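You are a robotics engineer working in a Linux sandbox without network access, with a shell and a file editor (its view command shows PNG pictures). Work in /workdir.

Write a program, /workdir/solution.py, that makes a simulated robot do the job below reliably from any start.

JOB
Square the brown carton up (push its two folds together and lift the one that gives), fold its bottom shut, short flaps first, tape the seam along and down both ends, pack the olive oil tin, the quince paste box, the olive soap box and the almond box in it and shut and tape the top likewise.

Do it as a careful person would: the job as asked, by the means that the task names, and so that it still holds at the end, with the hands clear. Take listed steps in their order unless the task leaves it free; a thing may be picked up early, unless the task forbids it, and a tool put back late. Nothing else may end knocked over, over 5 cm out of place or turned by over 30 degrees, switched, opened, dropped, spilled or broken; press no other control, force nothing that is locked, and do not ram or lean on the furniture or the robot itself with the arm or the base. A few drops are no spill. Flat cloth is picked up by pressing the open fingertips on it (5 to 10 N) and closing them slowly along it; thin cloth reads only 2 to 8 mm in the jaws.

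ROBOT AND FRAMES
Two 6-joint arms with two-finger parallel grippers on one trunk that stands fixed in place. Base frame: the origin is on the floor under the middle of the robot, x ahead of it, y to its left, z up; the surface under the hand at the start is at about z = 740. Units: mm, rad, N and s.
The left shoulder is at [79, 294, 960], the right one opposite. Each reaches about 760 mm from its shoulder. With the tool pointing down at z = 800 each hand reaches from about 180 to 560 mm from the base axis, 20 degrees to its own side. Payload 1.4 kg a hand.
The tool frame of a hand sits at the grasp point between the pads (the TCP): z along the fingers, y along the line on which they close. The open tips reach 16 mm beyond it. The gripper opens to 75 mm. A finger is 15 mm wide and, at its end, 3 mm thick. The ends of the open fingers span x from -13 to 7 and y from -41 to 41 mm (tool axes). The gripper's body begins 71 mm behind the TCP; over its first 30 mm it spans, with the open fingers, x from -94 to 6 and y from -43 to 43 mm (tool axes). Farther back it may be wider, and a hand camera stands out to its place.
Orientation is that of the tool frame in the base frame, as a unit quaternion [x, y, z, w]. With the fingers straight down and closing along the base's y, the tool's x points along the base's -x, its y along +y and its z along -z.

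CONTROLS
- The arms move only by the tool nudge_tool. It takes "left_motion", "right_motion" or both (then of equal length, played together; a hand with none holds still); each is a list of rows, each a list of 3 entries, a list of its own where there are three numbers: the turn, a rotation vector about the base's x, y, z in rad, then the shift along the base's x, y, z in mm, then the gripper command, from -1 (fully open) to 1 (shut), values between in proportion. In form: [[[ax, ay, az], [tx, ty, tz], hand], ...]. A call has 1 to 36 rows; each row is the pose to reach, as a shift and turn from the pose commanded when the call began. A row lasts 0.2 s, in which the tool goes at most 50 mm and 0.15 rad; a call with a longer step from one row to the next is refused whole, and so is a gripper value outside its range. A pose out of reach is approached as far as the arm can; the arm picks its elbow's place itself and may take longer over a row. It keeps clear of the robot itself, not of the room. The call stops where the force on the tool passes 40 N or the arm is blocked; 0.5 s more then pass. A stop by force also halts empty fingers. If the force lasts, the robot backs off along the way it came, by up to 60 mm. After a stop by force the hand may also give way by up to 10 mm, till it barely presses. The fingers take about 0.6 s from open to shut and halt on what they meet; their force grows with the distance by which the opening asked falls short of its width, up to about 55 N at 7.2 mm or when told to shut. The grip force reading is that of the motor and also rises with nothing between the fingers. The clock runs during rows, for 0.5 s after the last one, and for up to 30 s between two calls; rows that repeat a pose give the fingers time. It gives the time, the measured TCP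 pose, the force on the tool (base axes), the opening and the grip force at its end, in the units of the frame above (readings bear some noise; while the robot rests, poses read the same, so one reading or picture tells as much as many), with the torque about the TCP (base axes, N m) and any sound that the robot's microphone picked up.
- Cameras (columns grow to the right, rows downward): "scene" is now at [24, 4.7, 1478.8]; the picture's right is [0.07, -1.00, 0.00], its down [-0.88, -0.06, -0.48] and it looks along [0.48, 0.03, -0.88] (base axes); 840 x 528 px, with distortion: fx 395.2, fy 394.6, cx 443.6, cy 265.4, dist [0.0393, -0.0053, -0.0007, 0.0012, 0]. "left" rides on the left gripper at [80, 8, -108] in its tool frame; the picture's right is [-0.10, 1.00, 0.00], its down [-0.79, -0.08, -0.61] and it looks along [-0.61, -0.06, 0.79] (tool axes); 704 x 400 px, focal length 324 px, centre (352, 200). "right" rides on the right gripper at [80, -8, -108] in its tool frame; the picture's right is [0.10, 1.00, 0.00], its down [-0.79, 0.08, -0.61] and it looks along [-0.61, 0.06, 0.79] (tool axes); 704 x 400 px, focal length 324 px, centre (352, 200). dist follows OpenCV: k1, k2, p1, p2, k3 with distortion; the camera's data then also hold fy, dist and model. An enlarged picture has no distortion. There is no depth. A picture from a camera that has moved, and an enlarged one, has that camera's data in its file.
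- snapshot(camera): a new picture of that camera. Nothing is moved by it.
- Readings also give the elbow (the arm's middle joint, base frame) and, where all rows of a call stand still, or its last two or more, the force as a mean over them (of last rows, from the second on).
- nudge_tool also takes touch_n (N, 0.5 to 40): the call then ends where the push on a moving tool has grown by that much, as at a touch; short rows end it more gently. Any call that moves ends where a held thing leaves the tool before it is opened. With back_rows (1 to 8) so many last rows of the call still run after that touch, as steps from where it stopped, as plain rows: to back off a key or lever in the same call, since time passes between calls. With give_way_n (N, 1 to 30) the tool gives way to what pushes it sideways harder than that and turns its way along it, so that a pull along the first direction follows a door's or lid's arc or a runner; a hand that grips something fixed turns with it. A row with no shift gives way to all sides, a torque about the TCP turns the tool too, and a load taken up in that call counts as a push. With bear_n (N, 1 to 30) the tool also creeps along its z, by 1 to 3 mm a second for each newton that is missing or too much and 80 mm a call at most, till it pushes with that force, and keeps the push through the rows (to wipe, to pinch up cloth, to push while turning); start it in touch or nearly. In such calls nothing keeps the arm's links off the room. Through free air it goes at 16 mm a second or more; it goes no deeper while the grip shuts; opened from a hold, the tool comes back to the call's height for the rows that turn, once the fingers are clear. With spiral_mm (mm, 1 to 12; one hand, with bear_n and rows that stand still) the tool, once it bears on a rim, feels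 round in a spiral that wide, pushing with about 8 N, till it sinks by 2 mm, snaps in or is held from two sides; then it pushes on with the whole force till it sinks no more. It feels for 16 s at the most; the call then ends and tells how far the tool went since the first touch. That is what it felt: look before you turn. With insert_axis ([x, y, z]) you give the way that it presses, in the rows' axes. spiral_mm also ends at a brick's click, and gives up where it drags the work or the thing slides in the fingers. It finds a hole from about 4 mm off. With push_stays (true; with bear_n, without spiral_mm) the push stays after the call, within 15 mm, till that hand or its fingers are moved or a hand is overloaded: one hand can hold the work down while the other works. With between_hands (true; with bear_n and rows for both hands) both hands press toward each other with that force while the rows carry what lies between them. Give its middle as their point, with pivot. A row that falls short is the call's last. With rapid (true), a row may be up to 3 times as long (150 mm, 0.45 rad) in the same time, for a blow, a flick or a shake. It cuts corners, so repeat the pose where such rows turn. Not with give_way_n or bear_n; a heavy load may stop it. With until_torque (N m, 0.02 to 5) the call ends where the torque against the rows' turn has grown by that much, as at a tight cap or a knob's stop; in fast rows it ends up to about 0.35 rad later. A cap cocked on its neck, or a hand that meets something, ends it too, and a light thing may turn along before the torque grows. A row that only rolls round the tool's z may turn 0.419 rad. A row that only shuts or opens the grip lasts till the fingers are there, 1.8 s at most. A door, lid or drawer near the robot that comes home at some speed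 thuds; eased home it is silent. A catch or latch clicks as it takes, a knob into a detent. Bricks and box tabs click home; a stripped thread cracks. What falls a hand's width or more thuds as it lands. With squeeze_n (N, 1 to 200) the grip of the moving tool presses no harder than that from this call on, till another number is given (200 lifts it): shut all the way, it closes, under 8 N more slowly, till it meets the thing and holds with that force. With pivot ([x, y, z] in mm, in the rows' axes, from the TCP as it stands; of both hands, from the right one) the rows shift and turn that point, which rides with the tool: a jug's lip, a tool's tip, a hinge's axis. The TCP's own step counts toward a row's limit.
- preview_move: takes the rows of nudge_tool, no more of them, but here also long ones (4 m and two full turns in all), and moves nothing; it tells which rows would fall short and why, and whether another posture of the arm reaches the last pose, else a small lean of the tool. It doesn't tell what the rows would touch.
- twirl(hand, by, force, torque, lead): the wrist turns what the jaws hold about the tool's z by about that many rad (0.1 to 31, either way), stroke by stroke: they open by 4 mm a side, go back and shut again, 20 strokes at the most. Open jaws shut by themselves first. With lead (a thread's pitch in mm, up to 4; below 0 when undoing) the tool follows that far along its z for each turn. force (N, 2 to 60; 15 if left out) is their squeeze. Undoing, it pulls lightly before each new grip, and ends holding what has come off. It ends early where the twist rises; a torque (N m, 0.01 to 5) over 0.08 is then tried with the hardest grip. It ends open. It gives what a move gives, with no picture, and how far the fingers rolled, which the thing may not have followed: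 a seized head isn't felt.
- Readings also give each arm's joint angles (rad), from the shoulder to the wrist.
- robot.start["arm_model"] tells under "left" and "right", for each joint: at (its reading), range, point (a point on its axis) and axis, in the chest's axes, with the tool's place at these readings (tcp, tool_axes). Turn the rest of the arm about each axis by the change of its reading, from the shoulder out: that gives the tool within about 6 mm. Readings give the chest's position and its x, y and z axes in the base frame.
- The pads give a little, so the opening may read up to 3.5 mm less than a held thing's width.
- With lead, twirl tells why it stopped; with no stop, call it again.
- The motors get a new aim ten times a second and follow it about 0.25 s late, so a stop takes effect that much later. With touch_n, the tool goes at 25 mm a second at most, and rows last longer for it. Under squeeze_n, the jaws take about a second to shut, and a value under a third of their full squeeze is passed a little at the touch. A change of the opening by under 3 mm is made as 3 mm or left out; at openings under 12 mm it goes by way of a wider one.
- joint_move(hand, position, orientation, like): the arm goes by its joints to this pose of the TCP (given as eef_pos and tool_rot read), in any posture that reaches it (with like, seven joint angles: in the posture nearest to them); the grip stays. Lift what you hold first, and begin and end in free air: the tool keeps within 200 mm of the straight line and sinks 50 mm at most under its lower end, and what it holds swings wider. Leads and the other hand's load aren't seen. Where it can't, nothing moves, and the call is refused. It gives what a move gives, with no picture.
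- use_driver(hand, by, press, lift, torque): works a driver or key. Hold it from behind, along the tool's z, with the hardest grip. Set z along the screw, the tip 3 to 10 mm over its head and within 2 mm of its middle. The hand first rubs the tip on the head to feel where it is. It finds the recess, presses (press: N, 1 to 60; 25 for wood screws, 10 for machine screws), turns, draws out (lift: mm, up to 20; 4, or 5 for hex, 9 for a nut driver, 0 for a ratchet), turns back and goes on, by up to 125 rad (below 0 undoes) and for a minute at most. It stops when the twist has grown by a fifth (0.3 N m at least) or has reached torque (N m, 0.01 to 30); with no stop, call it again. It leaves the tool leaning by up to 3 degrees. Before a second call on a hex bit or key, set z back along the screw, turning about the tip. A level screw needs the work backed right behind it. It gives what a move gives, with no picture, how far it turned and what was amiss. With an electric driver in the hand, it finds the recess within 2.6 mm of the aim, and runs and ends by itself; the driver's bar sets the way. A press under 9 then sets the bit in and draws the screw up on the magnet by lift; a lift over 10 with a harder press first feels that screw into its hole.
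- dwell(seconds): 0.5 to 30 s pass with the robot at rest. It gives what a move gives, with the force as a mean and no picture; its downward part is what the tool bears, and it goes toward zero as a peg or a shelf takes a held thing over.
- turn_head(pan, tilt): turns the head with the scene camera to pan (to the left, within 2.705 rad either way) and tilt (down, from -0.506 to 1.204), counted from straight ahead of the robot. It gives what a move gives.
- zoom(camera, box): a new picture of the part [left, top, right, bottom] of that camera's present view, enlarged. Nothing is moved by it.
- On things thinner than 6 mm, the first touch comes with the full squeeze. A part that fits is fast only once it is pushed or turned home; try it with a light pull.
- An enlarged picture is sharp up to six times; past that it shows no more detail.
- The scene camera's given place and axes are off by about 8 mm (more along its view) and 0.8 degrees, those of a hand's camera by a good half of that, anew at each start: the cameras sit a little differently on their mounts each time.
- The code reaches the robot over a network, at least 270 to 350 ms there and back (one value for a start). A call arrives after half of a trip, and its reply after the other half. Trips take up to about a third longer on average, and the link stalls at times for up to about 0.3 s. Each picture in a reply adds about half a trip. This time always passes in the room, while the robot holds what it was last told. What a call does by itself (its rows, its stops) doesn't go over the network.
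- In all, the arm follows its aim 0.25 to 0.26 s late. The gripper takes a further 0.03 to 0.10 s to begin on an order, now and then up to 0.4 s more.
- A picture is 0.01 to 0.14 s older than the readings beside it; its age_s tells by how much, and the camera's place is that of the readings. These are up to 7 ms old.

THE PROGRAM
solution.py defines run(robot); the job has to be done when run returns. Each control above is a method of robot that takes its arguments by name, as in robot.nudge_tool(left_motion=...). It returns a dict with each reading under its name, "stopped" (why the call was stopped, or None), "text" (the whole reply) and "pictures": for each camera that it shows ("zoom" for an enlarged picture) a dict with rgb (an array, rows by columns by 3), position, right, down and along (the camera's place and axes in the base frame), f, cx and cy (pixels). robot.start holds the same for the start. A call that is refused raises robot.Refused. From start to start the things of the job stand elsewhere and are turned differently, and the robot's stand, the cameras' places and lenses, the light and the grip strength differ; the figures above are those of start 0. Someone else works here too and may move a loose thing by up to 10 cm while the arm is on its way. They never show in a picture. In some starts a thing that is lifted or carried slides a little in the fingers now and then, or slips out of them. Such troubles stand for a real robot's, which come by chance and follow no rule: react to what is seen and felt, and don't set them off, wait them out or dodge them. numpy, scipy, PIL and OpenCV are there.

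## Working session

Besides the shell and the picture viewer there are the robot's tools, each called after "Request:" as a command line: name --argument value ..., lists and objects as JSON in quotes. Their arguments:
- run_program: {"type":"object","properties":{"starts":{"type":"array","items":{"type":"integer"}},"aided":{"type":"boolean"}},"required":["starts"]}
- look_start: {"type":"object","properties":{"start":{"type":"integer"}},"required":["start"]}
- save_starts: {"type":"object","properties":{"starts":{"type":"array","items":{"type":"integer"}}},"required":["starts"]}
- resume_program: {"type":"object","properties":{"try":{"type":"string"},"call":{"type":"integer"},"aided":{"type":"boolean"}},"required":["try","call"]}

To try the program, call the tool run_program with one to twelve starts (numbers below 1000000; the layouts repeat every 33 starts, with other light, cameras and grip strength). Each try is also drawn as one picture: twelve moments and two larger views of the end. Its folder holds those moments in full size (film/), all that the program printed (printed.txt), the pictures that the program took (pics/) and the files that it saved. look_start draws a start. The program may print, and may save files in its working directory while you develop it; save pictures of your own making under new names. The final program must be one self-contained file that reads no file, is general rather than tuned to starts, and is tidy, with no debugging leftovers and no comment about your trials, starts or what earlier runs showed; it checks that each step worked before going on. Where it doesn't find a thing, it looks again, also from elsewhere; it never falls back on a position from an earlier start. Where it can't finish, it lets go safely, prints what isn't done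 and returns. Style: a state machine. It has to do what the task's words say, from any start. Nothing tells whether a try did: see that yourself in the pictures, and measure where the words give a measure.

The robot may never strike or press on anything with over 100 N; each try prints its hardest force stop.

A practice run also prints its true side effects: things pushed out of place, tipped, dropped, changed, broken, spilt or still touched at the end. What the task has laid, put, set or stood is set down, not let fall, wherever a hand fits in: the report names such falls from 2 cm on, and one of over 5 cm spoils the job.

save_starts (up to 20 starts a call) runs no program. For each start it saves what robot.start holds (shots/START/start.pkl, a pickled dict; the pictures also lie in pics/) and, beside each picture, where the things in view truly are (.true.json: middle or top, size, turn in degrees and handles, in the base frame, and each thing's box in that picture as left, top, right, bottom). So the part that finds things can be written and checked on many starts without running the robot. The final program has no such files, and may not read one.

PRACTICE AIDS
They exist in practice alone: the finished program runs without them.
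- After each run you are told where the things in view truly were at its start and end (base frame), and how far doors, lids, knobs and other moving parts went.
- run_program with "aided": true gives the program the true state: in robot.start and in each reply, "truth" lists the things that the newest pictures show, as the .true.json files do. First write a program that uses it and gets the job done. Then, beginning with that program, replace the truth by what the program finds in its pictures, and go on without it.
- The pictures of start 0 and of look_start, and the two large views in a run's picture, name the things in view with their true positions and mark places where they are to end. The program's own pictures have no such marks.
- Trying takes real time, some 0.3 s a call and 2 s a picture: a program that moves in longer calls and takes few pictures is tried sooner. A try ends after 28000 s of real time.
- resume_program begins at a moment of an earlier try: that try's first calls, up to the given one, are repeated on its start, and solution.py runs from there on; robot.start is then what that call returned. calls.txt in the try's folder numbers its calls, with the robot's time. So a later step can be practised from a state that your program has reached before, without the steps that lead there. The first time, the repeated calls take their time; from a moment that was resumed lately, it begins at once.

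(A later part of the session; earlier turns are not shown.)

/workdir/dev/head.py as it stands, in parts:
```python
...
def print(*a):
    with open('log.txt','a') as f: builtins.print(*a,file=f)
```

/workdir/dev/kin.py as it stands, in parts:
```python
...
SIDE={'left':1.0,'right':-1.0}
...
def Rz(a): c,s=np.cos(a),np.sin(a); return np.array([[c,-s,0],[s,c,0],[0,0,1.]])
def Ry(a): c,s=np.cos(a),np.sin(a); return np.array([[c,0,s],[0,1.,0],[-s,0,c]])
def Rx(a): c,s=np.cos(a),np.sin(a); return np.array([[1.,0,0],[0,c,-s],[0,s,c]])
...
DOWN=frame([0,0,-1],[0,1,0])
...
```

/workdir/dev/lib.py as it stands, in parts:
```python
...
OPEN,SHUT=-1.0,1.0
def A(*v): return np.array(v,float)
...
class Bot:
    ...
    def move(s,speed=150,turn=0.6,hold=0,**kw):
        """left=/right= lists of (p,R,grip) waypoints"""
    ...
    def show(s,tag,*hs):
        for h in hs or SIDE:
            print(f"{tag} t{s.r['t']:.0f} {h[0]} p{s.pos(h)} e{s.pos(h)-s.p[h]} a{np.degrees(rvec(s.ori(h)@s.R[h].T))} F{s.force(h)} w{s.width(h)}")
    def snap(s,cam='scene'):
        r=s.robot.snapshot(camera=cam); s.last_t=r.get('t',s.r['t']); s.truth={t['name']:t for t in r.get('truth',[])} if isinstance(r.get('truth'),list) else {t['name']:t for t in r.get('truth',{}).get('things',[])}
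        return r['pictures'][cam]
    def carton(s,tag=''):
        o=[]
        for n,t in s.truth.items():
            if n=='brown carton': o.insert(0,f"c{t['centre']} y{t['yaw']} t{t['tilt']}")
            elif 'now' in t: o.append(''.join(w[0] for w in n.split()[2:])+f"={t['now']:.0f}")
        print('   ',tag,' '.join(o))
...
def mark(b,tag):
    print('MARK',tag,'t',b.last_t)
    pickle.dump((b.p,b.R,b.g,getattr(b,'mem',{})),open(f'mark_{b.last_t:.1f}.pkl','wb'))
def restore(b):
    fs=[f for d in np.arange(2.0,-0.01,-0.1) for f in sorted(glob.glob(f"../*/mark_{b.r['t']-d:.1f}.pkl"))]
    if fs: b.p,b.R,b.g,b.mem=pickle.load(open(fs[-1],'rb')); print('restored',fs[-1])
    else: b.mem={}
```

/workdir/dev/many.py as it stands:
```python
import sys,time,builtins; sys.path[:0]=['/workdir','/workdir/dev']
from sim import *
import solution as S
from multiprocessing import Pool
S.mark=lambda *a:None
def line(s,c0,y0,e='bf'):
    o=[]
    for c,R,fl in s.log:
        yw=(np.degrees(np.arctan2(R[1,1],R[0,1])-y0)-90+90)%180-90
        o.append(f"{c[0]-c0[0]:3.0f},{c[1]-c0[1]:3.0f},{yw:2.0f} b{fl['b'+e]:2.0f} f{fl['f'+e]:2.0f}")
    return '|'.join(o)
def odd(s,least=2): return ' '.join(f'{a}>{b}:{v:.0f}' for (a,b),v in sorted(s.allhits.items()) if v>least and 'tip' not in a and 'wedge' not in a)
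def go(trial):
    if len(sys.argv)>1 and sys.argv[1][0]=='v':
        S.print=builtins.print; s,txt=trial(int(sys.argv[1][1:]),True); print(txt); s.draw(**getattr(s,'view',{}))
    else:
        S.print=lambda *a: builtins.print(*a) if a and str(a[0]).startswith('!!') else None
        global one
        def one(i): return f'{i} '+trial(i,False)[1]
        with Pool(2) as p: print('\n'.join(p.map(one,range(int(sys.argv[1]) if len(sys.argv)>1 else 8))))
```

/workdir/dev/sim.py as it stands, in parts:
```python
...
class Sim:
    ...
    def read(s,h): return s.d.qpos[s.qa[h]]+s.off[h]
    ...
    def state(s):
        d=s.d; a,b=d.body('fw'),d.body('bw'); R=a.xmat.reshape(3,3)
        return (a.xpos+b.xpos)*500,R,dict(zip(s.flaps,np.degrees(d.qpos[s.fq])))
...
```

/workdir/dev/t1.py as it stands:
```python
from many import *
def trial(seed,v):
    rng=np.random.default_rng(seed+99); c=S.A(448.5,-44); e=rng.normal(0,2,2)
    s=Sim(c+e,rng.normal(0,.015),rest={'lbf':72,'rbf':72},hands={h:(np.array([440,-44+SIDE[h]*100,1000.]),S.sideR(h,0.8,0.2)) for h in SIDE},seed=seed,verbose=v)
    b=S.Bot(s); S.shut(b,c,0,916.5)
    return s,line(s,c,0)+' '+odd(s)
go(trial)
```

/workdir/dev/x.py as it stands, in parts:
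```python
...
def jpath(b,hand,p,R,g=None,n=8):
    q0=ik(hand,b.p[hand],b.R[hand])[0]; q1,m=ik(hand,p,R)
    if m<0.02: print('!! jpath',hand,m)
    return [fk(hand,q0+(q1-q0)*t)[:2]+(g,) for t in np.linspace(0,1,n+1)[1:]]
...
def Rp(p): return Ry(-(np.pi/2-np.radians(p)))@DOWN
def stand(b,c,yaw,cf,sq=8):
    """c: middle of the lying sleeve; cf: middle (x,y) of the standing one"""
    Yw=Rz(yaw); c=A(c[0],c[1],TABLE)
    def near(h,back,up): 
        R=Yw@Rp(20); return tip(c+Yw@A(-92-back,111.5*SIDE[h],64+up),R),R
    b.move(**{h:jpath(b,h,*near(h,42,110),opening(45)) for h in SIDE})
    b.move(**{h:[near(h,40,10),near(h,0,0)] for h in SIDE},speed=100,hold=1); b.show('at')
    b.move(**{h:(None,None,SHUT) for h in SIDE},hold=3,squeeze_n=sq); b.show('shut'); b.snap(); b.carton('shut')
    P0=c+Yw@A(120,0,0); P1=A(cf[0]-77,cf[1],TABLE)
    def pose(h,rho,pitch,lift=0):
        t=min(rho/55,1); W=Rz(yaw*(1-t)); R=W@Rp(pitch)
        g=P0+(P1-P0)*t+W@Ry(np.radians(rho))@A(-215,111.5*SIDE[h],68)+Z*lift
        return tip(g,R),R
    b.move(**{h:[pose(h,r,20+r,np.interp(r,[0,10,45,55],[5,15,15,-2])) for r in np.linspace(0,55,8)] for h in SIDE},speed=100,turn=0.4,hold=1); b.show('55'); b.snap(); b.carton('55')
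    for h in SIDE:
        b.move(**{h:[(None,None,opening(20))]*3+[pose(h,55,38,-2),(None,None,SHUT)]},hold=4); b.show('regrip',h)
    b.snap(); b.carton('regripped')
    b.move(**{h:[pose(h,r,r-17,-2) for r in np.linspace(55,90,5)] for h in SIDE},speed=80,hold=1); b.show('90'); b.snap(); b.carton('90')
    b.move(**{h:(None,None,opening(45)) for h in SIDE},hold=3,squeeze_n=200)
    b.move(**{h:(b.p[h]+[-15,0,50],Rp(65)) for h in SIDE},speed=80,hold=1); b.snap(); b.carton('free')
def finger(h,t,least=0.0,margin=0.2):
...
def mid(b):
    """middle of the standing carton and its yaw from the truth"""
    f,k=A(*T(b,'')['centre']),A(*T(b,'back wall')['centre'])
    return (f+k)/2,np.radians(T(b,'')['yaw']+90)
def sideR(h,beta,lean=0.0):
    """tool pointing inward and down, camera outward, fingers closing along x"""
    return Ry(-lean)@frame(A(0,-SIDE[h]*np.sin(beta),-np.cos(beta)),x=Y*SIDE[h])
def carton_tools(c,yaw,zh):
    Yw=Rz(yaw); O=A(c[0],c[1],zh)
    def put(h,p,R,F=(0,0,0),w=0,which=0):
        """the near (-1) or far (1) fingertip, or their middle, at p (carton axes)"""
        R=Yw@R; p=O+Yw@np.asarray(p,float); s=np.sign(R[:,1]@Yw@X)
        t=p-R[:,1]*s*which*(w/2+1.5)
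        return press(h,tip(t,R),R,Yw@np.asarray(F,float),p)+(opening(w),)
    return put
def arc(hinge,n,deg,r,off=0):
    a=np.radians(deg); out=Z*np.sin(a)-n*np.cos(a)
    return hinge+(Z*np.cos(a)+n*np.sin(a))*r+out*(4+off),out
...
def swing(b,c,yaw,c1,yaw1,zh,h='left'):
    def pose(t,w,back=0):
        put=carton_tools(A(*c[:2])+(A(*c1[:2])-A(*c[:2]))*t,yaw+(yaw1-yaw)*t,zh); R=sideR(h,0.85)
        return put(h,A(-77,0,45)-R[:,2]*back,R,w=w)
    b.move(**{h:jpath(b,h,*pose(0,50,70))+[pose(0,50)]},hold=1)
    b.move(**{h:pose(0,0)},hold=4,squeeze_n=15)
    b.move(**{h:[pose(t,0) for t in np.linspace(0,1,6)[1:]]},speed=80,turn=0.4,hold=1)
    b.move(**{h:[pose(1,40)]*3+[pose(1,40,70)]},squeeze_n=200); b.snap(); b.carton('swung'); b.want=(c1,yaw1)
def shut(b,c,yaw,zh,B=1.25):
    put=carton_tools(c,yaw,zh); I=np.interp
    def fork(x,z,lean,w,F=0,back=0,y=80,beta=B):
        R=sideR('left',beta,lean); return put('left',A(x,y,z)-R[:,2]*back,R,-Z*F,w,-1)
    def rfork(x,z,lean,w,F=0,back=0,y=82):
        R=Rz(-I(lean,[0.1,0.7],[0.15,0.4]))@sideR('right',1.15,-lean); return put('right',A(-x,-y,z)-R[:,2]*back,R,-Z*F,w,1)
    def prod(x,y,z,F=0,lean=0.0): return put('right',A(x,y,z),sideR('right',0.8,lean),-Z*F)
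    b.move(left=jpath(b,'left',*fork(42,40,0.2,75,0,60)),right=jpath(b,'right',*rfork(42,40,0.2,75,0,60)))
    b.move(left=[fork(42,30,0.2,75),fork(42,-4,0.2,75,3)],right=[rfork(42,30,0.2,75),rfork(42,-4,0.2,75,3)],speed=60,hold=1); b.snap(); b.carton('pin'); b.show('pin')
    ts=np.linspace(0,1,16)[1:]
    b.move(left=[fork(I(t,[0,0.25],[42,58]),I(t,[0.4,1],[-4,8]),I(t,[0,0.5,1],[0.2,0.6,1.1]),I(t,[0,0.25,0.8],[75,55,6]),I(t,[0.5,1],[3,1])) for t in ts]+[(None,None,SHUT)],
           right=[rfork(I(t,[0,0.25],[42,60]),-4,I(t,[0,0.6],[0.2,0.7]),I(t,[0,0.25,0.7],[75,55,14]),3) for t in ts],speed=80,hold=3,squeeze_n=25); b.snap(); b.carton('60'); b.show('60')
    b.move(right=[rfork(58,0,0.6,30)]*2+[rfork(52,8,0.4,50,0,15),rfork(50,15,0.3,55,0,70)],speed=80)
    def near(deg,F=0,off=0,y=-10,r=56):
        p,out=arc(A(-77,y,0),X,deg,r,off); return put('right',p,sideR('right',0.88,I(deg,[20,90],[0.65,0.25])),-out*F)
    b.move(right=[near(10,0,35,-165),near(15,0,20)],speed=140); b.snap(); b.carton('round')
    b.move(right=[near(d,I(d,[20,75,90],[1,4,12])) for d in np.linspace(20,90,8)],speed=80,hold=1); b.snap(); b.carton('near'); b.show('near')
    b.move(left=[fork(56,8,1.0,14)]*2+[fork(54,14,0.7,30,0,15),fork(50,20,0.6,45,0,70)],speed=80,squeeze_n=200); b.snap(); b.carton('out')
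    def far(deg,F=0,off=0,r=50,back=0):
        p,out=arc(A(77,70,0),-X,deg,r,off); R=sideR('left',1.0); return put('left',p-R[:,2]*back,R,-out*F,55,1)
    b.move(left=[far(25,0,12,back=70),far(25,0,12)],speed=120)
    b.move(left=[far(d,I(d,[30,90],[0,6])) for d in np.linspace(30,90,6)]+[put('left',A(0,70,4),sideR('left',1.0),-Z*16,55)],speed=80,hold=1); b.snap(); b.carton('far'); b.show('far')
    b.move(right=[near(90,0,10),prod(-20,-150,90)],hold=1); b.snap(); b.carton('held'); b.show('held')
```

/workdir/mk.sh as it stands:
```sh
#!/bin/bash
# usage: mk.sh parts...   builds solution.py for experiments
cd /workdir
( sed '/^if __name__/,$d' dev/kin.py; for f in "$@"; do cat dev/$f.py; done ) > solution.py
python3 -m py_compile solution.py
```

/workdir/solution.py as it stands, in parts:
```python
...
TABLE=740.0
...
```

```bash
cd /workdir; python3 - <<'P'
s=open('dev/x.py').read()
s=s[:s.index('def shut(')]+'''def shut(b,c,yaw,zh,B=1.25):
    put=carton_tools(c,yaw,zh); I=np.interp
    def fork(x,z,lean,w,F=0,back=0,y=80,beta=B):
        R=sideR('left',beta,lean); return put('left',A(x,y,z)-R[:,2]*back,R,-Z*F,w,-1)
    def prod(x,y,z,F=0,lean=0.0): return put('right',A(x,y,z),sideR('right',0.8,lean),-Z*F)
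    b.move(left=jpath(b,'left',*fork(42,40,0.2,75,0,60)),right=prod(-15,-58,45))
    b.move(left=[fork(42,30,0.2,75),fork(42,-4,0.2,75,3)],right=[prod(-15,-58,25),prod(-15,-58,-16,3)],speed=60,hold=1); b.snap(); b.carton('pin'); b.show('pin')
    b.move(left=[fork(I(t,[0,0.25],[42,58]),I(t,[0.4,1],[-4,8]),I(t,[0,0.5,1],[0.2,0.6,1.1]),I(t,[0,0.25,0.8],[75,55,6]),I(t,[0.5,1],[3,1])) for t in np.linspace(0,1,16)[1:]]+[(None,None,SHUT)],speed=80,hold=3,squeeze_n=25); b.snap(); b.carton('60'); b.show('60')
    def near(deg,F=0,off=0,y=30,r=58,down=0):
        p,out=arc(A(-77,y,0),X,deg,r,off); return put('right',p,Rz(0.3)@Rp(I(deg,[0,90],[38,50])),-out*F-Z*down)
    b.move(right=[prod(-15,-70,60)]+[near(0,0,40,-100,125),near(0,0,25)],speed=140)
    b.move(left=[fork(56,8,1.0,14)]*2+[fork(54,14,0.7,30,0,15),fork(50,20,0.6,45,0,70)],speed=80,squeeze_n=200); b.snap(); b.carton('out')
    def far(deg,F=0,off=0,r=50,back=0):
        p,out=arc(A(77,80,0),-X,deg,r,off); R=sideR('left',1.0); return put('left',p-R[:,2]*back,R,-out*F,55,1)
    def hold(F,Fx=0): return put('left',A(25,80,4),sideR('left',1.0),-Z*F-X*Fx,55,1)
    b.move(left=[far(25,0,12,back=70),far(25,0,12)],speed=120)
    b.move(left=[far(d,I(d,[30,90],[0,6])) for d in np.linspace(30,90,6)]+[hold(20)],speed=80,hold=1); b.snap(); b.carton('far'); b.show('far')
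    ds=[0,5,10,20,35,50,70,90]
    b.move(right=[near(d,F,down=2*(d<60)) for d,F in zip(ds,[0,4,8,12,10,7,6,8])],left=[hold(20,F) for F in [0,2,4,7,5,3,1,0]],speed=60,hold=1); b.snap(); b.carton('near'); b.show('near')
    b.move(right=[near(90,0,5),near(60,0,25),near(30,0,60)],left=[hold(0),far(90,0,5),far(60,0,25),far(50,0,30,back=80)],speed=100,hold=1); b.snap(); b.carton('free')
'''
open('dev/x.py','w').write(s)
P
./mk.sh head lib x g e2; time python3 dev/t1.py 10
```

```text
0   5,  0,-2 b-0 f 0| -2,  1, 3 b58 f-0| -9, -4, 3 b28 f 0|-15, -5, 2 b90 f 0| 31,-11,21 b90 f52| 21,-14,21 b49 f24 
1  -3,  1, 1 b-0 f 0| -4,  2, 1 b60 f-0|-11, 54, 4 b26 f-0| -8, 55, 2 b90 f 0| 17, 60, 7 b90 f27|  2, 56, 9 b49 f 9 l.heel1>fbf:3
2   3, -4,-1 b-0 f 0|  2,-12, 2 b60 f-0| -9, -6, 2 b29 f 0|-25, -6, 1 b31 f 3|-11, -7, 8 b32 f90|-26, -8, 8 b31 f46 r.rail>bbf:4
3   9,  8,-2 b-0 f 0| -5,  7, 3 b56 f-0|-15, 23, 4 b26 f 0|-26, 24, 4 b28 f 4| -6, 16,13 b29 f90|-25, 11,13 b28 f46 
4   3, -3, 1 b-0 f 0|  1, -9, 3 b57 f-0| -7, 64, 7 b25 f 0|-11, 65, 7 b90 f 0| 11, 70,11 b90 f33|  2, 65,15 b49 f13 r.rail>bbf:9
5   1,  4,-1 b-0 f 0| -4,  5, 2 b58 f-0|-19, 71, 6 b26 f 1|-11, 85, 3 b90 f 0| 11, 90, 6 b90 f28| -2, 88, 9 b49 f 9 l.heel1>fbf:7
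6  12,  9,-4 b-0 f 0| -3, 10, 3 b56 f-0|-14,  6, 1 b27 f 0|-29,  6,-0 b28 f 4|-13,  2, 8 b29 f90|-31, -2, 9 b29 f46 
7   0,  1, 0 b-0 f 0| -1,  2, 3 b58 f-0|  7,  3, 3 b28 f 0|  5,  2, 3 b90 f 0| 31,  8, 7 b90 f20| 42, -1,19 b49 f 4 l.heel1>fbf:5
8   2, -6,-0 b-0 f 0|  5, -6, 3 b59 f-0|  0, -7, 6 b28 f 0|-17, -7, 2 b32 f 2| -6, -8, 8 b31 f90|-20,-10,10 b30 f46 
9  14,  5,-2 b-0 f 0|  5,  6, 3 b59 f-0| -3,  3, 3 b28 f 0| -9,  2, 3 b90 f 0| 21,  8,11 b90 f42|  8,  4,12 b48 f21 l.heel1>fbf:6
real	0m10.458s
user	0m17.648s
sys	0m0.112s
```

```bash
cd /workdir; python3 - <<'P'
s=open('dev/x.py').read()
s=s[:s.index('def shut(')]+'''def aim(az,beta,lean=0.0):
    return Rz(np.radians(az))@Rx(np.radians(lean))@Ry(-np.radians(beta))@DOWN
def shorts(b,c,yaw,zh,over=152):
    put=carton_tools(c,yaw,zh); I=np.interp
    def pose(h,deg,F=0,off=0,r=None):
        n=-Y*SIDE[h]; p,out=arc(-n*112-Z*3.5,n,deg,r or I(deg,[90,150],[56,46]),off)
        az=-90 if h=='left' else I(deg,[0,90],[60,80])
        return put(h,p,aim(az,I(deg,[0,45,90,150],[52,43,32,18])),-out*F)
    b.move(**{h:jpath(b,h,*pose(h,0,0,30)) for h in SIDE},hold=1)
    b.move(**{h:[pose(h,d,I(d,[0,15,50,90,150],[0,6,5,4,6])) for d in np.linspace(0,over,12)] for h in SIDE},speed=80,hold=15); b.snap(); b.carton('over'); b.show('over')
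    b.move(**{h:[pose(h,d) for d in np.linspace(over,90,4)]+[pose(h,90,0,50,30)] for h in SIDE},speed=100,hold=1); b.snap(); b.carton('free')
def shut(b,c,yaw,zh):
    put=carton_tools(c,yaw,zh); I=np.interp
    def hold(z=-6,F=0,Fx=0): return put('left',A(30,85,z),aim(-90,66),-Z*F-X*Fx)
    def near(deg,F=0,off=0,y=70,r=58,down=0,Fx=0):
        p,out=arc(A(-77,y,0),X,deg,r,off); return put('right',p,aim(0,I(deg,[0,90],[55,48])),-out*F-Z*down+X*Fx)
    def far(deg,F=0,off=0,y=70,r=56,down=0):
        p,out=arc(A(77,y,0),-X,deg,r,off); return put('left',p,aim(-90,60),-out*F-Z*down)
    b.move(left=[hold(30),hold(0,3),hold(-6,20)],speed=100,hold=1); b.snap(); b.carton('hold'); b.show('hold','left')
    b.move(right=jpath(b,'right',*near(0,0,40,20,130))+[near(0,0,20)],hold=1)
    ds=[0,5,10,20,35,50,70,90]; Fs=[0,4,8,12,10,7,6,6]; ff=[0,2,4,7,5,3,1,0]
    b.move(right=[near(d,F,down=2*(d<60)) for d,F in zip(ds,Fs)],left=[hold(-6,20,F) for F in ff],speed=60,hold=1); b.snap(); b.carton('near'); b.show('near')
    b.move(right=near(90,0,down=20),left=hold(-6,0),speed=100)
    b.move(left=[hold(20),far(0,0,-30,100,115),far(0,0,20,100,115),far(0,0,20)],hold=1); b.snap(); b.carton('behind'); b.show('behind')
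    b.move(left=[far(d,F,down=2*(d<60)) for d,F in zip(ds,Fs)],right=[near(90,0,down=20,Fx=F) for F in ff],speed=60,hold=10); b.snap(); b.carton('far'); b.show('far')
    b.move(right=[near(90,0,5),near(65,0,10),near(50,0,45)],left=[far(90,0,5),far(65,0,10),far(50,0,45)],speed=100,hold=1); b.snap(); b.carton('free')
'''
open('dev/x.py','w').write(s)
P
cat > dev/t1.py <<'P'
from many import *
import os
YAW=np.radians(float(os.environ.get('YAW',25)))
def trial(seed,v):
    rng=np.random.default_rng(seed+99); c=S.A(float(os.environ.get('CX',440)),-44); e=rng.normal(0,2,2)
    s=Sim(c+e,YAW+rng.normal(0,.015),hands={h:(np.array([400,-44+SIDE[h]*200,1040.]),S.sideR(h,0.8,0.2)) for h in SIDE},seed=seed,verbose=v)
    b=S.Bot(s); S.shorts(b,c,YAW,916.5); sh=f"{s.state()[2]['lbf']:.0f} {s.state()[2]['rbf']:.0f} "; s.log=s.log[1:]
    m,y=S.mid(b); S.shut(b,m[:2]+e,y+rng.normal(0,.015),916.5)
    return s,sh+line(s,c,YAW)+' '+odd(s)
go(trial)
P
./mk.sh head lib x g e2; time python3 dev/t1.py 10
```

```text
!! reach right -0.06 [ 476.8 -126.5  980.6]
!! reach right 0.02 [302.6 -35.2 983.7]
!! reach right -0.06 [ 476.8 -126.5  980.6]
!! reach right 0.02 [311.8 -21.4 983.7]
!! reach right -0.06 [ 476.8 -126.5  980.6]
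!! reach right 0.02 [309.  -30.6 983.7]
!! reach right -0.06 [ 476.8 -126.5  980.6]
!! reach right 0.02 [311.8 -27.  983.7]
!! reach right -0.06 [ 476.8 -126.5  980.6]
!! reach right 0.02 [310.8 -34.9 983.7]
!! reach right -0.06 [ 476.8 -126.5  980.6]
!! reach right 0.02 [303.  -29.3 983.7]
!! reach right -0.06 [ 476.8 -126.5  980.6]
!! reach right 0.02 [308.2 -27.7 983.7]
!! reach right -0.06 [ 476.8 -126.5  980.6]
!! reach right 0.02 [311.  -24.4 983.7]
!! reach right -0.06 [ 476.8 -126.5  980.6]
!! reach right 0.02 [309.3 -40.3 983.7]
!! reach right -0.06 [ 476.8 -126.5  980.6]
!! reach right 0.02 [317.6 -26.  983.7]
0 94 91   4, -1, 1 b-0 f 0|  6,  0, 2 b-0 f 0| 12,  6, 6 b-0 f90| 15, 11, 9 b 0 f90| 14, 10,10 b90 f90| 17,  9, 8 b50 f52 
1 84 87  -1,  0, 0 b-0 f 0|  1,  2, 1 b-0 f 0|  6, 11, 4 b-0 f88|  7,  6, 4 b 0 f90|  3,  4, 4 b78 f90|  3,  6, 4 b39 f52 
2 94 92  -3,  1, 1 b-0 f 0| -1,  2, 1 b 0 f-0|  6,  9, 5 b-0 f90|  6,  7, 5 b 0 f90|  5,  7, 5 b90 f91|  5,  7, 5 b50 f52 
3 89 91   4,  3, 1 b-0 f 0|-78,153,-0 b-1 f 0|-80,189,26 b-0 f 0|  8,187,-33 b-0 f 0|-29,197,-17 b-0 f 0|-28,201,-16 b-0 f 0 l.cam>lw:14 l.heel1>lbf:2 l.heel1>rbf:4 l.rail>rbf:14 l.stalk>lbf:7 l.stalk>lw:13 l.wrist>bbf:2 r.rail>fw:18
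4 94 92  -1,  4, 1 b-0 f 0|  1,  5, 2 b-0 f 0| 16, 13, 8 b-0 f90| 16, 12, 8 b-0 f90| 16, 13, 9 b90 f90| 18, 13, 8 b50 f52 
5 93 88   2,  1,-1 b-0 f 0|  3,  0,-2 b-0 f-0| 15, 12, 2 b-0 f88| 16,  5, 3 b-0 f90| 12,  3, 3 b88 f90| 12,  4, 3 b46 f52 
6 91 86   2, -0, 2 b-0 f 0|  4,  0, 1 b-0 f 0| 17, 10, 6 b 0 f82| 11,  8, 5 b 0 f90| 11,  8, 5 b90 f90| 15,  4, 3 b49 f52 
7 91 90   3,  1, 0 b-0 f 0|  7,  3, 1 b-0 f 0| 18, 12, 5 b-0 f83| 15,  7, 4 b 0 f90| 11,  5, 5 b39 f90| 13,  9, 6 b16 f52 
8 86 87   2, -3, 0 b-0 f 0|  0, -3,-1 b 0 f-0| 33, 15, 6 b-0 f54| 26, 12, 6 b 1 f90| 27, 12, 6 b20 f90| 19,  4, 5 b20 f52 l.rail>r.rail:16
9 84 88   5,  5, 2 b-0 f 0|  6,  5, 2 b 0 f-0| 31, 18,11 b-0 f90| 34, 23,14 b-0 f90| 29, 21,15 b35 f90| 17, 18,17 b14 f52 l.heel1>bbf:4
real	0m11.719s
user	0m20.053s
sys	0m0.098s
```

```bash
cd /workdir; python3 - <<'P'
s=open('dev/x.py').read()
s=s.replace("az=-90 if h=='left' else I(deg,[0,90],[60,80])","az=-90 if h=='left' else I(deg,[0,90],[55,65])")
s=s.replace("+[pose(h,90,0,50,30)] for h in SIDE}","+[pose(h,80,0,60,30)] for h in SIDE}")
s=s.replace("b.move(left=[hold(30),hold(0,3),hold(-6,20)],speed=100,hold=1)","b.move(left=[hold(50),hold(0,1)],speed=100,hold=1); b.move(left=hold(-6,20),speed=100,hold=1)")
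s=s.replace("""    b.move(left=[hold(20),far(0,0,-30,100,115)""","""    b.snap(); c,yaw=mid(b); put=carton_tools(c,yaw,zh)
    b.move(left=[hold(20),far(0,0,-30,100,115)""")
s=s.replace("ff=[0,2,4,7,5,3,1,0]","ff=[0,3,6,9,7,4,2,0]")
open('dev/x.py','w').write(s)
P
cat > dev/e2.py <<'P'
def run(robot):
    b=Bot(robot); restore(b)
    b.snap(); c,yaw=mid(b); print(c,yaw)
    swing(b,c,yaw,A(440,-44),np.radians(25),916.5); c,yaw=mid(b); mark(b,'swung')
    shorts(b,c,yaw,916.5); c,yaw=mid(b); mark(b,'shorts')
    shut(b,c,yaw,916.5); mark(b,'shut')
P
./mk.sh head lib x g e2; time python3 dev/t1.py 10 | uniq
```

```text
multiprocessing.pool.RemoteTraceback: 
"""
Traceback (most recent call last):
  File "/workdir/dev/many.py", line 19, in one
    def one(i): return f'{i} '+trial(i,False)[1]
                               ~~~~~^^^^^^^^^
  File "/workdir/dev/t1.py", line 8, in trial
    m,y=S.mid(b); S.shut(b,m[:2]+e,y+rng.normal(0,.015),916.5)
                  ~~~~~~^^^^^^^^^^^^^^^^^^^^^^^^^^^^^^^^^^^^^^
  File "/workdir/solution.py", line 379, in shut
    b.move(left=[hold(20),far(0,0,-30,100,115),far(0,0,20,100,115),far(0,0,20)],hold=1); b.snap(); b.carton('behind'); b.show('behind')
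                 ~~~~^^^^
  File "/workdir/solution.py", line 368, in hold
    def hold(z=-6,F=0,Fx=0): return put('left',A(30,85,z),aim(-90,66),-Z*F-X*Fx)
                                    ~~~^^^^^^^^^^^^^^^^^^^^^^^^^^^^^^^^^^^^^^^^^
  File "/workdir/solution.py", line 298, in put
    return press(h,tip(t,R),R,Yw@np.asarray(F,float),p)+(opening(w),)
           ~~~~~^^^^^^^^^^^^^^^^^^^^^^^^^^^^^^^^^^^^^^^
  File "/workdir/solution.py", line 171, in press
    assert q is not None,(hand,p,R)
           ^^^^^^^^^^^^^
AssertionError: ('left', array([552.,  48., 943.]), array([[ 0.4, -0. , -0.9],
       [-0. , -1. ,  0. ],
       [-0.9,  0. , -0.4]]))
"""

The above exception was the direct cause of the following exception:

Traceback (most recent call last):
  File "/workdir/dev/t1.py", line 10, in <module>
    go(trial)
    ~~^^^^^^^
  File "/workdir/dev/many.py", line 20, in go
    with Pool(2) as p: print('\n'.join(p.map(one,range(int(sys.argv[1]) if len(sys.argv)>1 else 8))))
                                       ~~~~~^^^^^^^^^^^^^^^^^^^^^^^^^^^^^^^^^^^^^^^^^^^^^^^^^^^^^^^
AssertionError: ('left', array([552.,  48., 943.]), array([[ 0.4, -0. , -0.9],
       [-0. , -1. ,  0. ],
       [-0.9,  0. , -0.4]]))

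real	0m11.946s
user	0m20.138s
sys	0m0.046s
```

Request:
resume_program --try "023_start24" --call 45 --aided true

```text
start 24: the program ran to its end; ended at 176 s after 25 calls; force stops 0; side effects: none; picture: runs/051_start24/film.png
truly, at the start (base frame, mm): brown carton middle [476.0, -173.0, 742.0], turned -91.0 degrees; olive oil tin middle [433.0, 90.0, 759.0], turned -55.0 degrees; brown carton inside top [431.0, -172.0, 818.0], turned -91.0 degrees; quince paste box middle [453.0, 250.0, 756.0], turned -12.0 degrees; olive soap box middle [578.0, 66.0, 755.0], turned 79.0 degrees; almond box middle [581.0, 227.0, 759.0], turned -165.0 degrees; brown carton left bottom flap middle [391.0, -136.0, 748.0], turned to 0.0 degrees (shut 90.0, open 0.0); brown carton front bottom flap middle [387.0, -171.0, 742.0], turned to 0.0 degrees (shut 90.0, open 0.0); brown carton left wall middle [476.0, -137.0, 748.0], turned to 2.0 degrees (shut 90.0, open 0.0); brown carton back bottom flap middle [385.0, -321.0, 751.0], turned to 0.0 degrees (shut 90.0, open 0.0); brown carton back wall middle [474.0, -322.0, 751.0], turned to 178.0 degrees (shut 90.0, open 0.0); brown carton left top flap middle [561.0, -138.0, 748.0], turned to 0.0 degrees (shut 90.0, open 0.0); brown carton front top flap middle [565.0, -174.0, 742.0], turned to 0.0 degrees (shut 90.0, open 0.0); brown carton back top flap middle [563.0, -323.0, 751.0], turned to 0.0 degrees (shut 90.0, open 0.0); green tape gun middle [520.0, -512.0, 769.0], turned 15.0 degrees
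truly, at the end (base frame, mm): brown carton middle [494.0, -216.0, 866.0], turned -67.0 degrees; olive oil tin middle [346.0, 324.0, 759.0], turned -56.0 degrees; brown carton inside top [564.0, -186.0, 911.0], turned -67.0 degrees; quince paste box middle [453.0, 250.0, 756.0], turned -12.0 degrees; olive soap box middle [601.0, 222.0, 755.0], turned 41.0 degrees; almond box middle [595.0, 291.0, 759.0], turned -165.0 degrees; brown carton left bottom flap middle [527.0, -104.0, 951.0], turned to 1.5 degrees (shut 90.0, open 0.0); brown carton front bottom flap middle [495.0, -216.0, 955.0], turned to 1.5 degrees (shut 90.0, open 0.0); brown carton left wall middle [526.0, -103.0, 866.0], turned to 73.6 degrees (shut 90.0, open 0.0); brown carton back bottom flap middle [646.0, -197.0, 955.0], turned to 0.8 degrees (shut 90.0, open 0.0); brown carton left top flap middle [527.0, -103.0, 782.0], turned to 0.0 degrees (shut 90.0, open 0.0); brown carton back wall middle [646.0, -197.0, 866.0], turned to 106.4 degrees (shut 90.0, open 0.0); brown carton front top flap middle [494.0, -216.0, 778.0], turned to -0.1 degrees (shut 90.0, open 0.0); brown carton right bottom flap middle [613.0, -309.0, 951.0], turned to 0.7 degrees (shut 90.0, open 0.0); brown carton back top flap middle [646.0, -197.0, 778.0], turned to 1.1 degrees (shut 90.0, open 0.0); brown carton right wall middle [614.0, -309.0, 866.0], turned to 73.6 degrees (shut 90.0, open 0.0)
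truly, parts that move: brown carton left bottom flap turns from 90 (shut) to 0 (open) degrees: 0 at the start, -0.9 to 1.5 on the way, 1.5 at the end; brown carton front bottom flap turns from 90 (shut) to 0 (open) degrees: 0 at the start, -0.5 to 2.2 on the way, 1.5 at the end; brown carton left wall turns from 90 (shut) to 0 (open) degrees: 2 at the start, 2 to 90.1 on the way, 73.6 at the end; brown carton back bottom flap turns from 90 (shut) to 0 (open) degrees: 0 at the start, 0 to 0.8 on the way, 0.8 at the end; brown carton back wall turns from 90 (shut) to 0 (open) degrees: 178 at the start, 89.9 to 178 on the way, 106.4 at the end; brown carton left top flap turns from 90 (shut) to 0 (open) degrees: 0 at the start, 0 to 0 on the way, 0 at the end; brown carton front top flap turns from 90 (shut) to 0 (open) degrees: 0 at the start, -0.3 to 1.4 on the way, -0.1 at the end; brown carton back top flap turns from 90 (shut) to 0 (open) degrees: 0 at the start, 0 to 1.6 on the way, 1.1 at the end
```

```bash
cd /workdir; ./lg; ./cm 10 5 280 50 560 290 1.0
```

```text
/workdir/runs/051_start24
restored ../023_start24/mark_110.6.pkl
[447.  -45.5 866. ] -0.03490658503988659
    swung c[389.0, -116.0, 866.0] y-69.0 t90 fbf=1 lbf=1 rbf=-0 bbf=1 lw=80 rw=80 bw=100 ltf=0 ftf=1 rtf=0
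MARK swung t 125.7
    over c[428.0, -208.0, 866.0] y-51.0 t90 rw=77 lbf=1 rbf=1 fbf=1 lw=77 bw=103 bbf=1 rtf=0 ftf=-0 btf=2
over t138 l p[432.5  -3.2 914.3] e[ 22.6 -25.6  42. ] a[-8.5 -6.3 -0.9] F[-3.1  1.9  8.2] w0.0
over t138 r p[ 506.  -213.4  892. ] e[ 3.3  3.1 10.4] a[ 1.4 -0.2 -0.2] F[-3.9 -0.4 -0.5] w0.0
    free c[422.0, -197.0, 866.0] y-51.0 t90 fbf=0 lbf=1 bbf=1 rbf=1 lw=68 bw=112 rw=68 ltf=0 ftf=-0 rtf=0
MARK shorts t 141.2
    hold c[425.0, -207.0, 866.0] y-52.0 t90 fbf=0 bbf=1 rbf=1 lbf=2 ltf=0 bw=112 rw=68 lw=68 ftf=-0 btf=1
hold t148 l p[356.5  14.  764.8] e[ 1.9 -1.6  6. ] a[-1.1  0.  -0.3] F[-1.   0.1  1.2] w0.0
    near c[444.0, -162.0, 866.0] y-64.0 t90 fbf=2 lbf=2 lw=69 ftf=-0 ltf=0 bw=111 bbf=1 rbf=1 rw=69 btf=1
near t156 l p[353.2  14.6 763.2] e[-1.4 -1.   4.4] a[-0.8  0.4 -0.5] F[-1.5  1.2  1. ] w0.0
near t156 r p[ 407.9 -148.3  912.2] e[ 7.4  2.5 14. ] a[ 1.5 -1.7 -0.1] F[-3.7 -1.5  2. ] w0.0
    behind c[444.0, -215.0, 866.0] y-56.0 t90 lbf=2 bbf=1 ftf=-0 lw=71 fbf=1 ltf=0 bw=109 rbf=1 btf=1 rw=71
behind t163 l p[551.5 -52.6 993. ] e[ 1.7  2.4 12.5] a[-0.8 -0.5 -0.4] F[-0.9  1.5  0.9] w0.0
behind t163 r p[ 334.6 -178.6  851.8] e[ 7.1  3.6 10.9] a[ 1.4 -1.2 -0. ] F[-0.1 -0.1  0.3] w0.0
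    far c[479.0, -212.0, 866.0] y-65.0 t90 lw=73 lbf=1 ltf=0 ftf=-0 fbf=2 bw=107 bbf=1 btf=1 rw=73 rbf=1
far t171 l p[461.6 -79.  878.6] e[ 1.1 -1.1  5.8] a[-0.7  0.4 -0.5] F[ 1.5 -1.   0.6] w0.0
far t171 r p[ 351.6 -178.4  845.2] e[6.3 3.9 8.8] a[ 1.2 -1.2 -0. ] F[1.2 0.6 0.1] w0.0
    free c[494.0, -216.0, 866.0] y-67.0 t90 lbf=2 fbf=2 lw=74 bbf=1 ltf=0 bw=106 ftf=-0 rbf=1 btf=1 rw=74
MARK shut t 175.4
```

View /workdir/m.png

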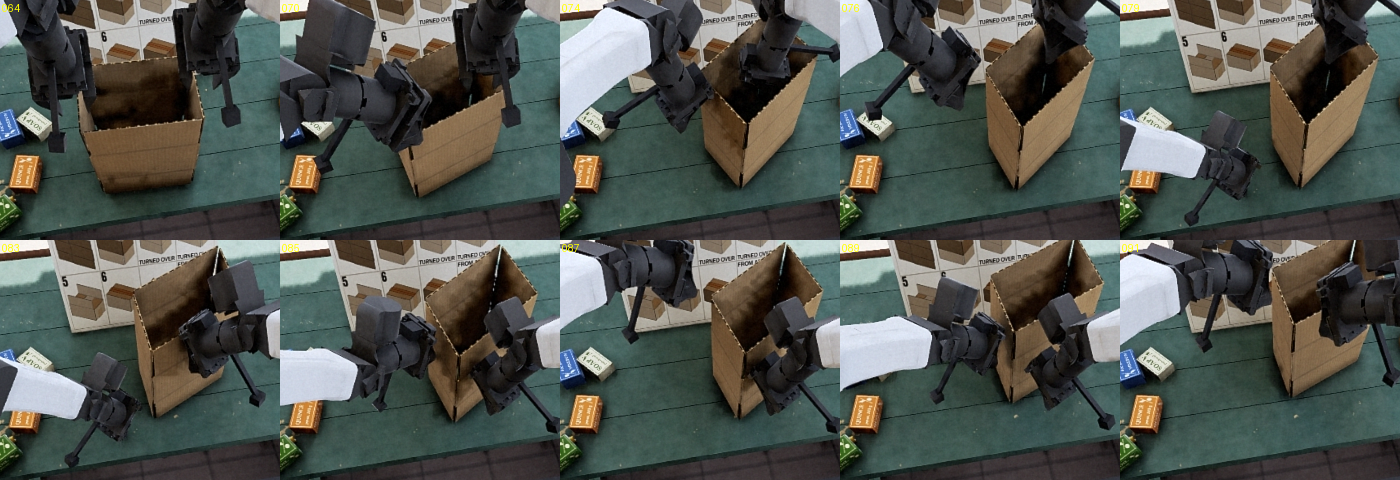

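```bash
cd /workdir; python3 - <<'P'
s=open('dev/x.py').read()
s=s.replace("def stand(b,c,yaw,cf,sq=8):","def stand(b,c,yaw,cf,yaw1=0,sq=8):")
s=s.replace("P1=A(cf[0]-77,cf[1],TABLE)","P1=A(cf[0],cf[1],TABLE)-Rz(yaw1)@X*77")
s=s.replace("W=Rz(yaw*(1-t)); R=W@Rp(pitch)","W=Rz(yaw+(yaw1-yaw)*t); R=W@Rp(pitch)")
s=s.replace("b.move(**{h:(b.p[h]+[-15,0,50],Rp(65)) for h in SIDE},speed=80,hold=1); b.snap(); b.carton('free')","""W=Rz(yaw1)
    b.move(**{h:[(b.p[h]+W@[-25,0,70],W@Rp(58)),(b.p[h]+W@[-40,70*SIDE[h],70],W@Rp(50))] for h in SIDE},speed=80,hold=1); b.snap(); b.carton('free')""")
open('dev/x.py','w').write(s)
P
cat dev/dry.py; sed -n '/^def run/,$p' runs/023_start24/solution.py; cat runs/023_start24/log.txt | cut -c1-170
```

```text
"""dry run of solution.py with a perfect fake robot: reports reach trouble"""
import sys,pickle,os,numpy as np,json
sys.path.insert(0,'/workdir')
from scipy.spatial.transform import Rotation as Ro
os.chdir('/tmp')
import solution as S, builtins
S.print=lambda *a: builtins.print(*a) if a and str(a[0]).startswith('!!') else None
class Fake:
    class Refused(Exception): pass
    def __init__(s,p,R,truth):
        s.p=dict(p); s.R=dict(R); s.truth=truth; s.start=s.reply()
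    def reply(s):
        r={'t':0.0,'stopped':None,'text':'','truth':s.truth,'pictures':{c:None for c in('scene','left','right')}}
        for h in s.p: r.update({h+'_eef_pos':s.p[h],h+'_tool_rot':Ro.from_matrix(s.R[h]).as_quat(),h+'_grip_width':20,h+'_grip_force':0,h+'_contact_force':[0,0,0],h+'_torque':[0,0,0]})
        return r
    def snapshot(s,**k): return s.reply()
    def dwell(s,**k): return s.reply()
    def zoom(s,**k): return s.reply()
    def nudge_tool(s,**k):
        for h in s.p:
            if h+'_motion' in k: w=k[h+'_motion'][-1]; s.p[h]=s.p[h]+w[1]; s.R[h]=Ro.from_rotvec(w[0]).as_matrix()@s.R[h]
        return s.reply()
p,R,g,_=pickle.load(open('/workdir/runs/'+sys.argv[1],'rb'))
truth=[dict(name='brown carton',centre=[370,-43,866],yaw=-92,tilt=90),dict(name='brown carton back wall',centre=[524,-48,866]),dict(name='green tape gun',centre=[520,-512,769],yaw=15,handles=[[436,-553,769]])]
_mid=S.mid; S.mid=lambda b: getattr(b,'want',None) or _mid(b)
S.run(Fake(p,R,truth))
def run(robot):
    b=Bot(robot); restore(b); b.snap()
    c=A(*T(b,'')['centre'])
    b.move(right=(b.p['right']+[0,-60,60],),left=(b.p['left']+[0,0,100],))
    stand(b,c,np.radians(T(b,'')['yaw']+90),(440,-45)); mark(b,'stood')
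restored ../022_start24/mark_72.2.pkl
at t83 l p[373.2  48.5 813.5] e[-1.7  1.3  4. ] a[-0.3 -0.2 -0.6] F[-0.5  1.4  2.1] w44.6
at t83 r p[ 370.5 -175.2  817.2] e[3.4 0.5 7.7] a[ 0.3 -0.8 -0.2] F[-2.2  0.   1.6] w44.6
shut t87 l p[374.3  46.9 812.6] e[-0.6 -0.3  3.1] a[-0.5  0.1 -0.6] F[-0.9  0.4  0.4] w3.0
shut t87 r p[ 371.5 -173.   817.4] e[4.4 2.7 7.9] a[ 0.7 -1.   0.4] F[-0.8  0.5  0.6] w3.0
    shut c[487.0, -67.0, 742.0] y-93.0 t0 rbf=-1 lbf=-2 rw=88 lw=88 fbf=0 bbf=1 bw=92 rtf=0 ltf=0 ftf=0 btf=0
55 t91 l p[292.1  63.9 972.6] e[ 0.9 -2.6  4. ] a[-1.4 -1.  -0.8] F[-2.   0.6 -0.3] w3.0
55 t91 r p[ 295.2 -153.1  974.9] e[4.  3.4 6.3] a[ 0.8 -1.4 -0.1] F[-1.9 -0.7 -0.6] w3.0
    55 c[302.0, -44.0, 843.0] y-92.0 t55 rbf=-1 lbf=-0 rw=90 lw=90 fbf=0 bbf=1 bw=90 rtf=0 ltf=0 ftf=2
regrip t97 l p[284.4  63.6 965.5] e[ 1.6 -2.9  2.5] a[-1.4  0.2 -0.4] F[ 0.1 -1.2  0.3] w3.3
regrip t102 r p[ 287.1 -152.   970.4] e[4.3 4.5 7.4] a[ 1.2 -0.7  0.2] F[0.7 1.  0.3] w3.3
    regripped c[301.0, -43.0, 843.0] y-92.0 t55 rbf=-2 lbf=0 rw=90 lw=90 fbf=0 bbf=1 bw=90 rtf=0 ltf=0 ftf=2
90 t106 l p[425.1  65.6 975.4] e[-1.2 -0.9  7.1] a[-1.1 -0.8 -0.3] F[-3.2  1.5 -1.3] w3.3
90 t106 r p[ 430.2 -154.3  976.1] e[3.9 2.2 7.8] a[ 0.1 -1.3 -0.2] F[-5.2 -0.9 -3. ] w3.3
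    90 c[370.0, -42.0, 867.0] y-92.0 t89 rbf=-0 lbf=-1 rw=90 lw=90 fbf=0 bbf=1 bw=90 rtf=0 ltf=0 ftf=1
    free c[370.0, -43.0, 866.0] y-92.0 t90 lbf=-1 rbf=-0 fbf=0 lw=90 rw=90 bbf=1 bw=90 ltf=0 rtf=0 ftf=1
MARK stood t 110.6
```

```bash
cd /workdir; cat > dev/e2.py <<'P'
def run(robot):
    b=Bot(robot); restore(b); b.snap()
    b.move(right=(b.p['right']+[0,-60,60],),left=(b.p['left']+[0,0,100],))
    b.want=(A(445,-44),np.radians(20))
    stand(b,A(487,-67),np.radians(-3),*b.want); c,yaw=mid(b); mark(b,'stood')
    shorts(b,c,yaw,916.5); c,yaw=mid(b); mark(b,'shorts')
    shut(b,c,yaw,916.5); mark(b,'shut')
P
./mk.sh head lib x g e2; python3 dev/dry.py 022_start24/mark_72.2.pkl; sed -i 's/^def one(i): return.*//; s/def one(i): return f.{i} .+trial(i,False)\[1\]/def one(i):\n            try: return f"{i} "+trial(i,False)[1]\n            except (AssertionError,SystemExit) as e: return f"{i} failed {type(e).__name__}"/' dev/many.py;  YAW=20 CX=445 python3 dev/t1.py 10 | uniq
```

```text
0 95 92   2,  1, 1 b-0 f 0|  4,  4, 2 b-0 f 0| 10,  7, 5 b-0 f90| 11,  9, 6 b 0 f91| 11,  9, 6 b 0 f90| 10,  8, 6 b90 f91|  9,  8, 6 b49 f52 
1 85 88  -1,  1, 0 b-0 f 0|  1,  2, 2 b-0 f 0|  7, 12, 4 b-0 f88|  9,  6, 4 b-0 f90|  9,  7, 4 b 0 f90|  8,  6, 4 b39 f90| -1,  6, 7 b16 f52 
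2 94 91  -3,  2, 1 b-0 f 0| -1,  5, 2 b-0 f 0|  7,  9, 6 b-0 f90|  7,  9, 6 b-0 f90|  7,  9, 6 b 0 f90|  3,  7, 6 b39 f91|-19, -9, 9 b16 f52 
3 89 91   3,  3, 0 b-0 f 0|  3, 12, 1 b-0 f 0| 42, 37,10 b-0 f10| 39, 25, 4 b-0 f 0| 39, 25, 4 b-0 f 0| 44, 26,10 b22 f 1| 60, 32,11 b21 f 2 r.heel0>fbf:9 r.heel0>fw:13 r.heel1>fw:6
4 94 91   0,  4, 1 b-0 f 0|  3,  6, 3 b-0 f 0| 14, 12, 6 b-0 f90| 14, 12, 6 b-0 f90| 14, 12, 6 b-0 f90| 12, 10, 6 b41 f91| -0,  3,10 b17 f52 
5 92 90   2,  1,-2 b-0 f 0|  4,  1,-1 b-0 f 0| 11, 10, 1 b-0 f90| 12,  5, 1 b-0 f90| 12,  5, 1 b-0 f90|  9,  4, 1 b40 f90|  4,  5, 4 b16 f52 
6 91 88   2, -1, 1 b-0 f 0|  3, -1, 1 b 0 f-0| 20, 10, 6 b-0 f79| 14,  8, 5 b-0 f90| 14,  8, 5 b 0 f90| 13,  8, 5 b80 f90|  7,  2, 5 b41 f52 
7 91 91   3,  1,-0 b-0 f 0|  5,  3, 1 b-0 f 0| 20, 11, 5 b-0 f84| 17,  7, 5 b-0 f91| 17,  7, 5 b 0 f90| 16,  6, 5 b40 f90| 10,  7, 8 b17 f52 
8 87 88   1, -3, 0 b-0 f 0|  0, -3,-1 b-0 f 0| 19,  6, 4 b-0 f77| 10,  3, 2 b-0 f90| 10,  3, 2 b-0 f90| 10,  2, 2 b42 f90|  9,  7, 4 b18 f52 
9 84 89   6,  3, 2 b-0 f 0|  9,  5, 3 b-0 f 0| 35, 19,14 b-0 f90| 40, 22,18 b 0 f90| 40, 22,17 b 0 f90| 40, 21,17 b44 f90| 26,  7,21 b19 f52 
```

```bash
cd /workdir; YAW=20 CX=445 python3 dev/t1.py v2 | tail -14 | cut -c1-200;  YAW=20 CX=445 python3 dev/t1.py v3 | sed -n '5,14p' | cut -c1-200
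```

```text
near t29 l p[432.6  57.9 916.2] e[ 82.8 -48.3 108.2] a[-14.6 -25.5  -4.2] F[ 0.6 -1.2 21.1] w-0.0
near t29 r p[381.9   4.3 932. ] e[16.4 15.  35.6] a[ 5.  -5.8 -0.8] F[-3.5 -2.8  7.8] w-0.0
      hits l.tip0>lbf:6 l.tip1>lbf:10 l.wedge0>lbf:7 l.wedge1>lbf:11 r.tip0>fbf:9 r.tip1>fbf:13
      hits l.tip1>lbf:1 r.tip0>fbf:9 r.tip1>fbf:13
    behind c[381.0, -65.0, 865.0] y-64.4 t90 lbf=96 rbf=93 fbf=90
behind t36 l p[505.9  85.1 980.1] e[-0.8  0.8 -0.4] a[-0.1  0.2 -0.3] F[0.6 0.7 0.3] w-0.0
behind t36 r p[383.    5.3 931.7] e[74.1 68.7 97.3] a[ 18.5 -20.7  -1.8] F[-1.6 -1.6 21.8] w-0.0
      hits l.tip1>bbf:14 l.wedge1>bbf:9 r.tip0>fbf:12 r.tip1>fbf:14
    far c[378.0, -67.0, 865.0] y-64.3 t90 lbf=96 rbf=94 fbf=91 bbf=39
far t43 l p[467.   67.6 950.2] e[54.3  3.2 60.3] a[ -3.1 -15.4   3.4] F[2.  5.6 9.8] w-0.0
far t43 r p[387.2   7.9 931.5] e[ 73.2  67.5 101. ] a[ 18.2 -20.6  -1.3] F[-3.4 -2.9 23.7] w-0.0
      hits l.tip1>bbf:3 l.wedge1>bbf:8 r.tip0>fbf:11 r.tip1>fbf:13
    free c[357.0, -88.0, 865.0] y-60.7 t90 lbf=94 rbf=91 fbf=52 bbf=16
94 91  -3,  2, 1 b-0 f 0| -1,  5, 2 b-0 f 0|  7,  9, 6 b-0 f90|  7,  9, 6 b-0 f90|  7,  9, 6 b 0 f90|  3,  7, 6 b39 f91|-19, -9, 9 b16 f52 
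      hits l.tip0>lbf:3 l.tip1>lbf:3 r.tip1>rbf:6 r.wedge1>rbf:1
    free c[376.0, -67.0, 865.0] y-69.6 t90 lbf=89 rbf=91
      hits l.tip0>lbf:28 l.tip1>lbf:16 l.wedge0>lbf:9 l.wedge1>lbf:2
    hold c[376.0, -58.0, 872.0] y-68.8 t90 lbf=118 rbf=91
hold t19 l p[443.7  68.9 915.7] e[ 77.6 -43.1 105.4] a[-13.8 -24.7  -5. ] F[-0.4  0.4 21.5] w-0.0
      hits l.tip0>lbf:30 l.tip1>lbf:31 l.wedge0>lbf:20 l.wedge1>lbf:18 r.heel0>fbf:6 r.tip0>fbf:10 r.tip0>fw:10 r.wedge0>fbf:1
    near c[419.0, -42.0, 880.0] y-59.8 t92 lbf=125 rbf=91 fbf=10 btf=17
near t29 l p[436.7  69.8 909.5] e[ 70.6 -42.1  99.1] a[-13.7 -21.6  -4.2] F[-0.4  0.  21.6] w-0.0
near t29 r p[367.1   3.3 909.2] e[-9.1  2.5 13.6] a[ 0.1 -0.2  1.5] F[-9.  -4.5  6.6] w-0.0
      hits l.tip0>lbf:3 l.tip1>lbf:7 l.wedge0>lbf:1 l.wedge1>lbf:8 r.heel0>fbf:8 r.tip0>fw:3
```

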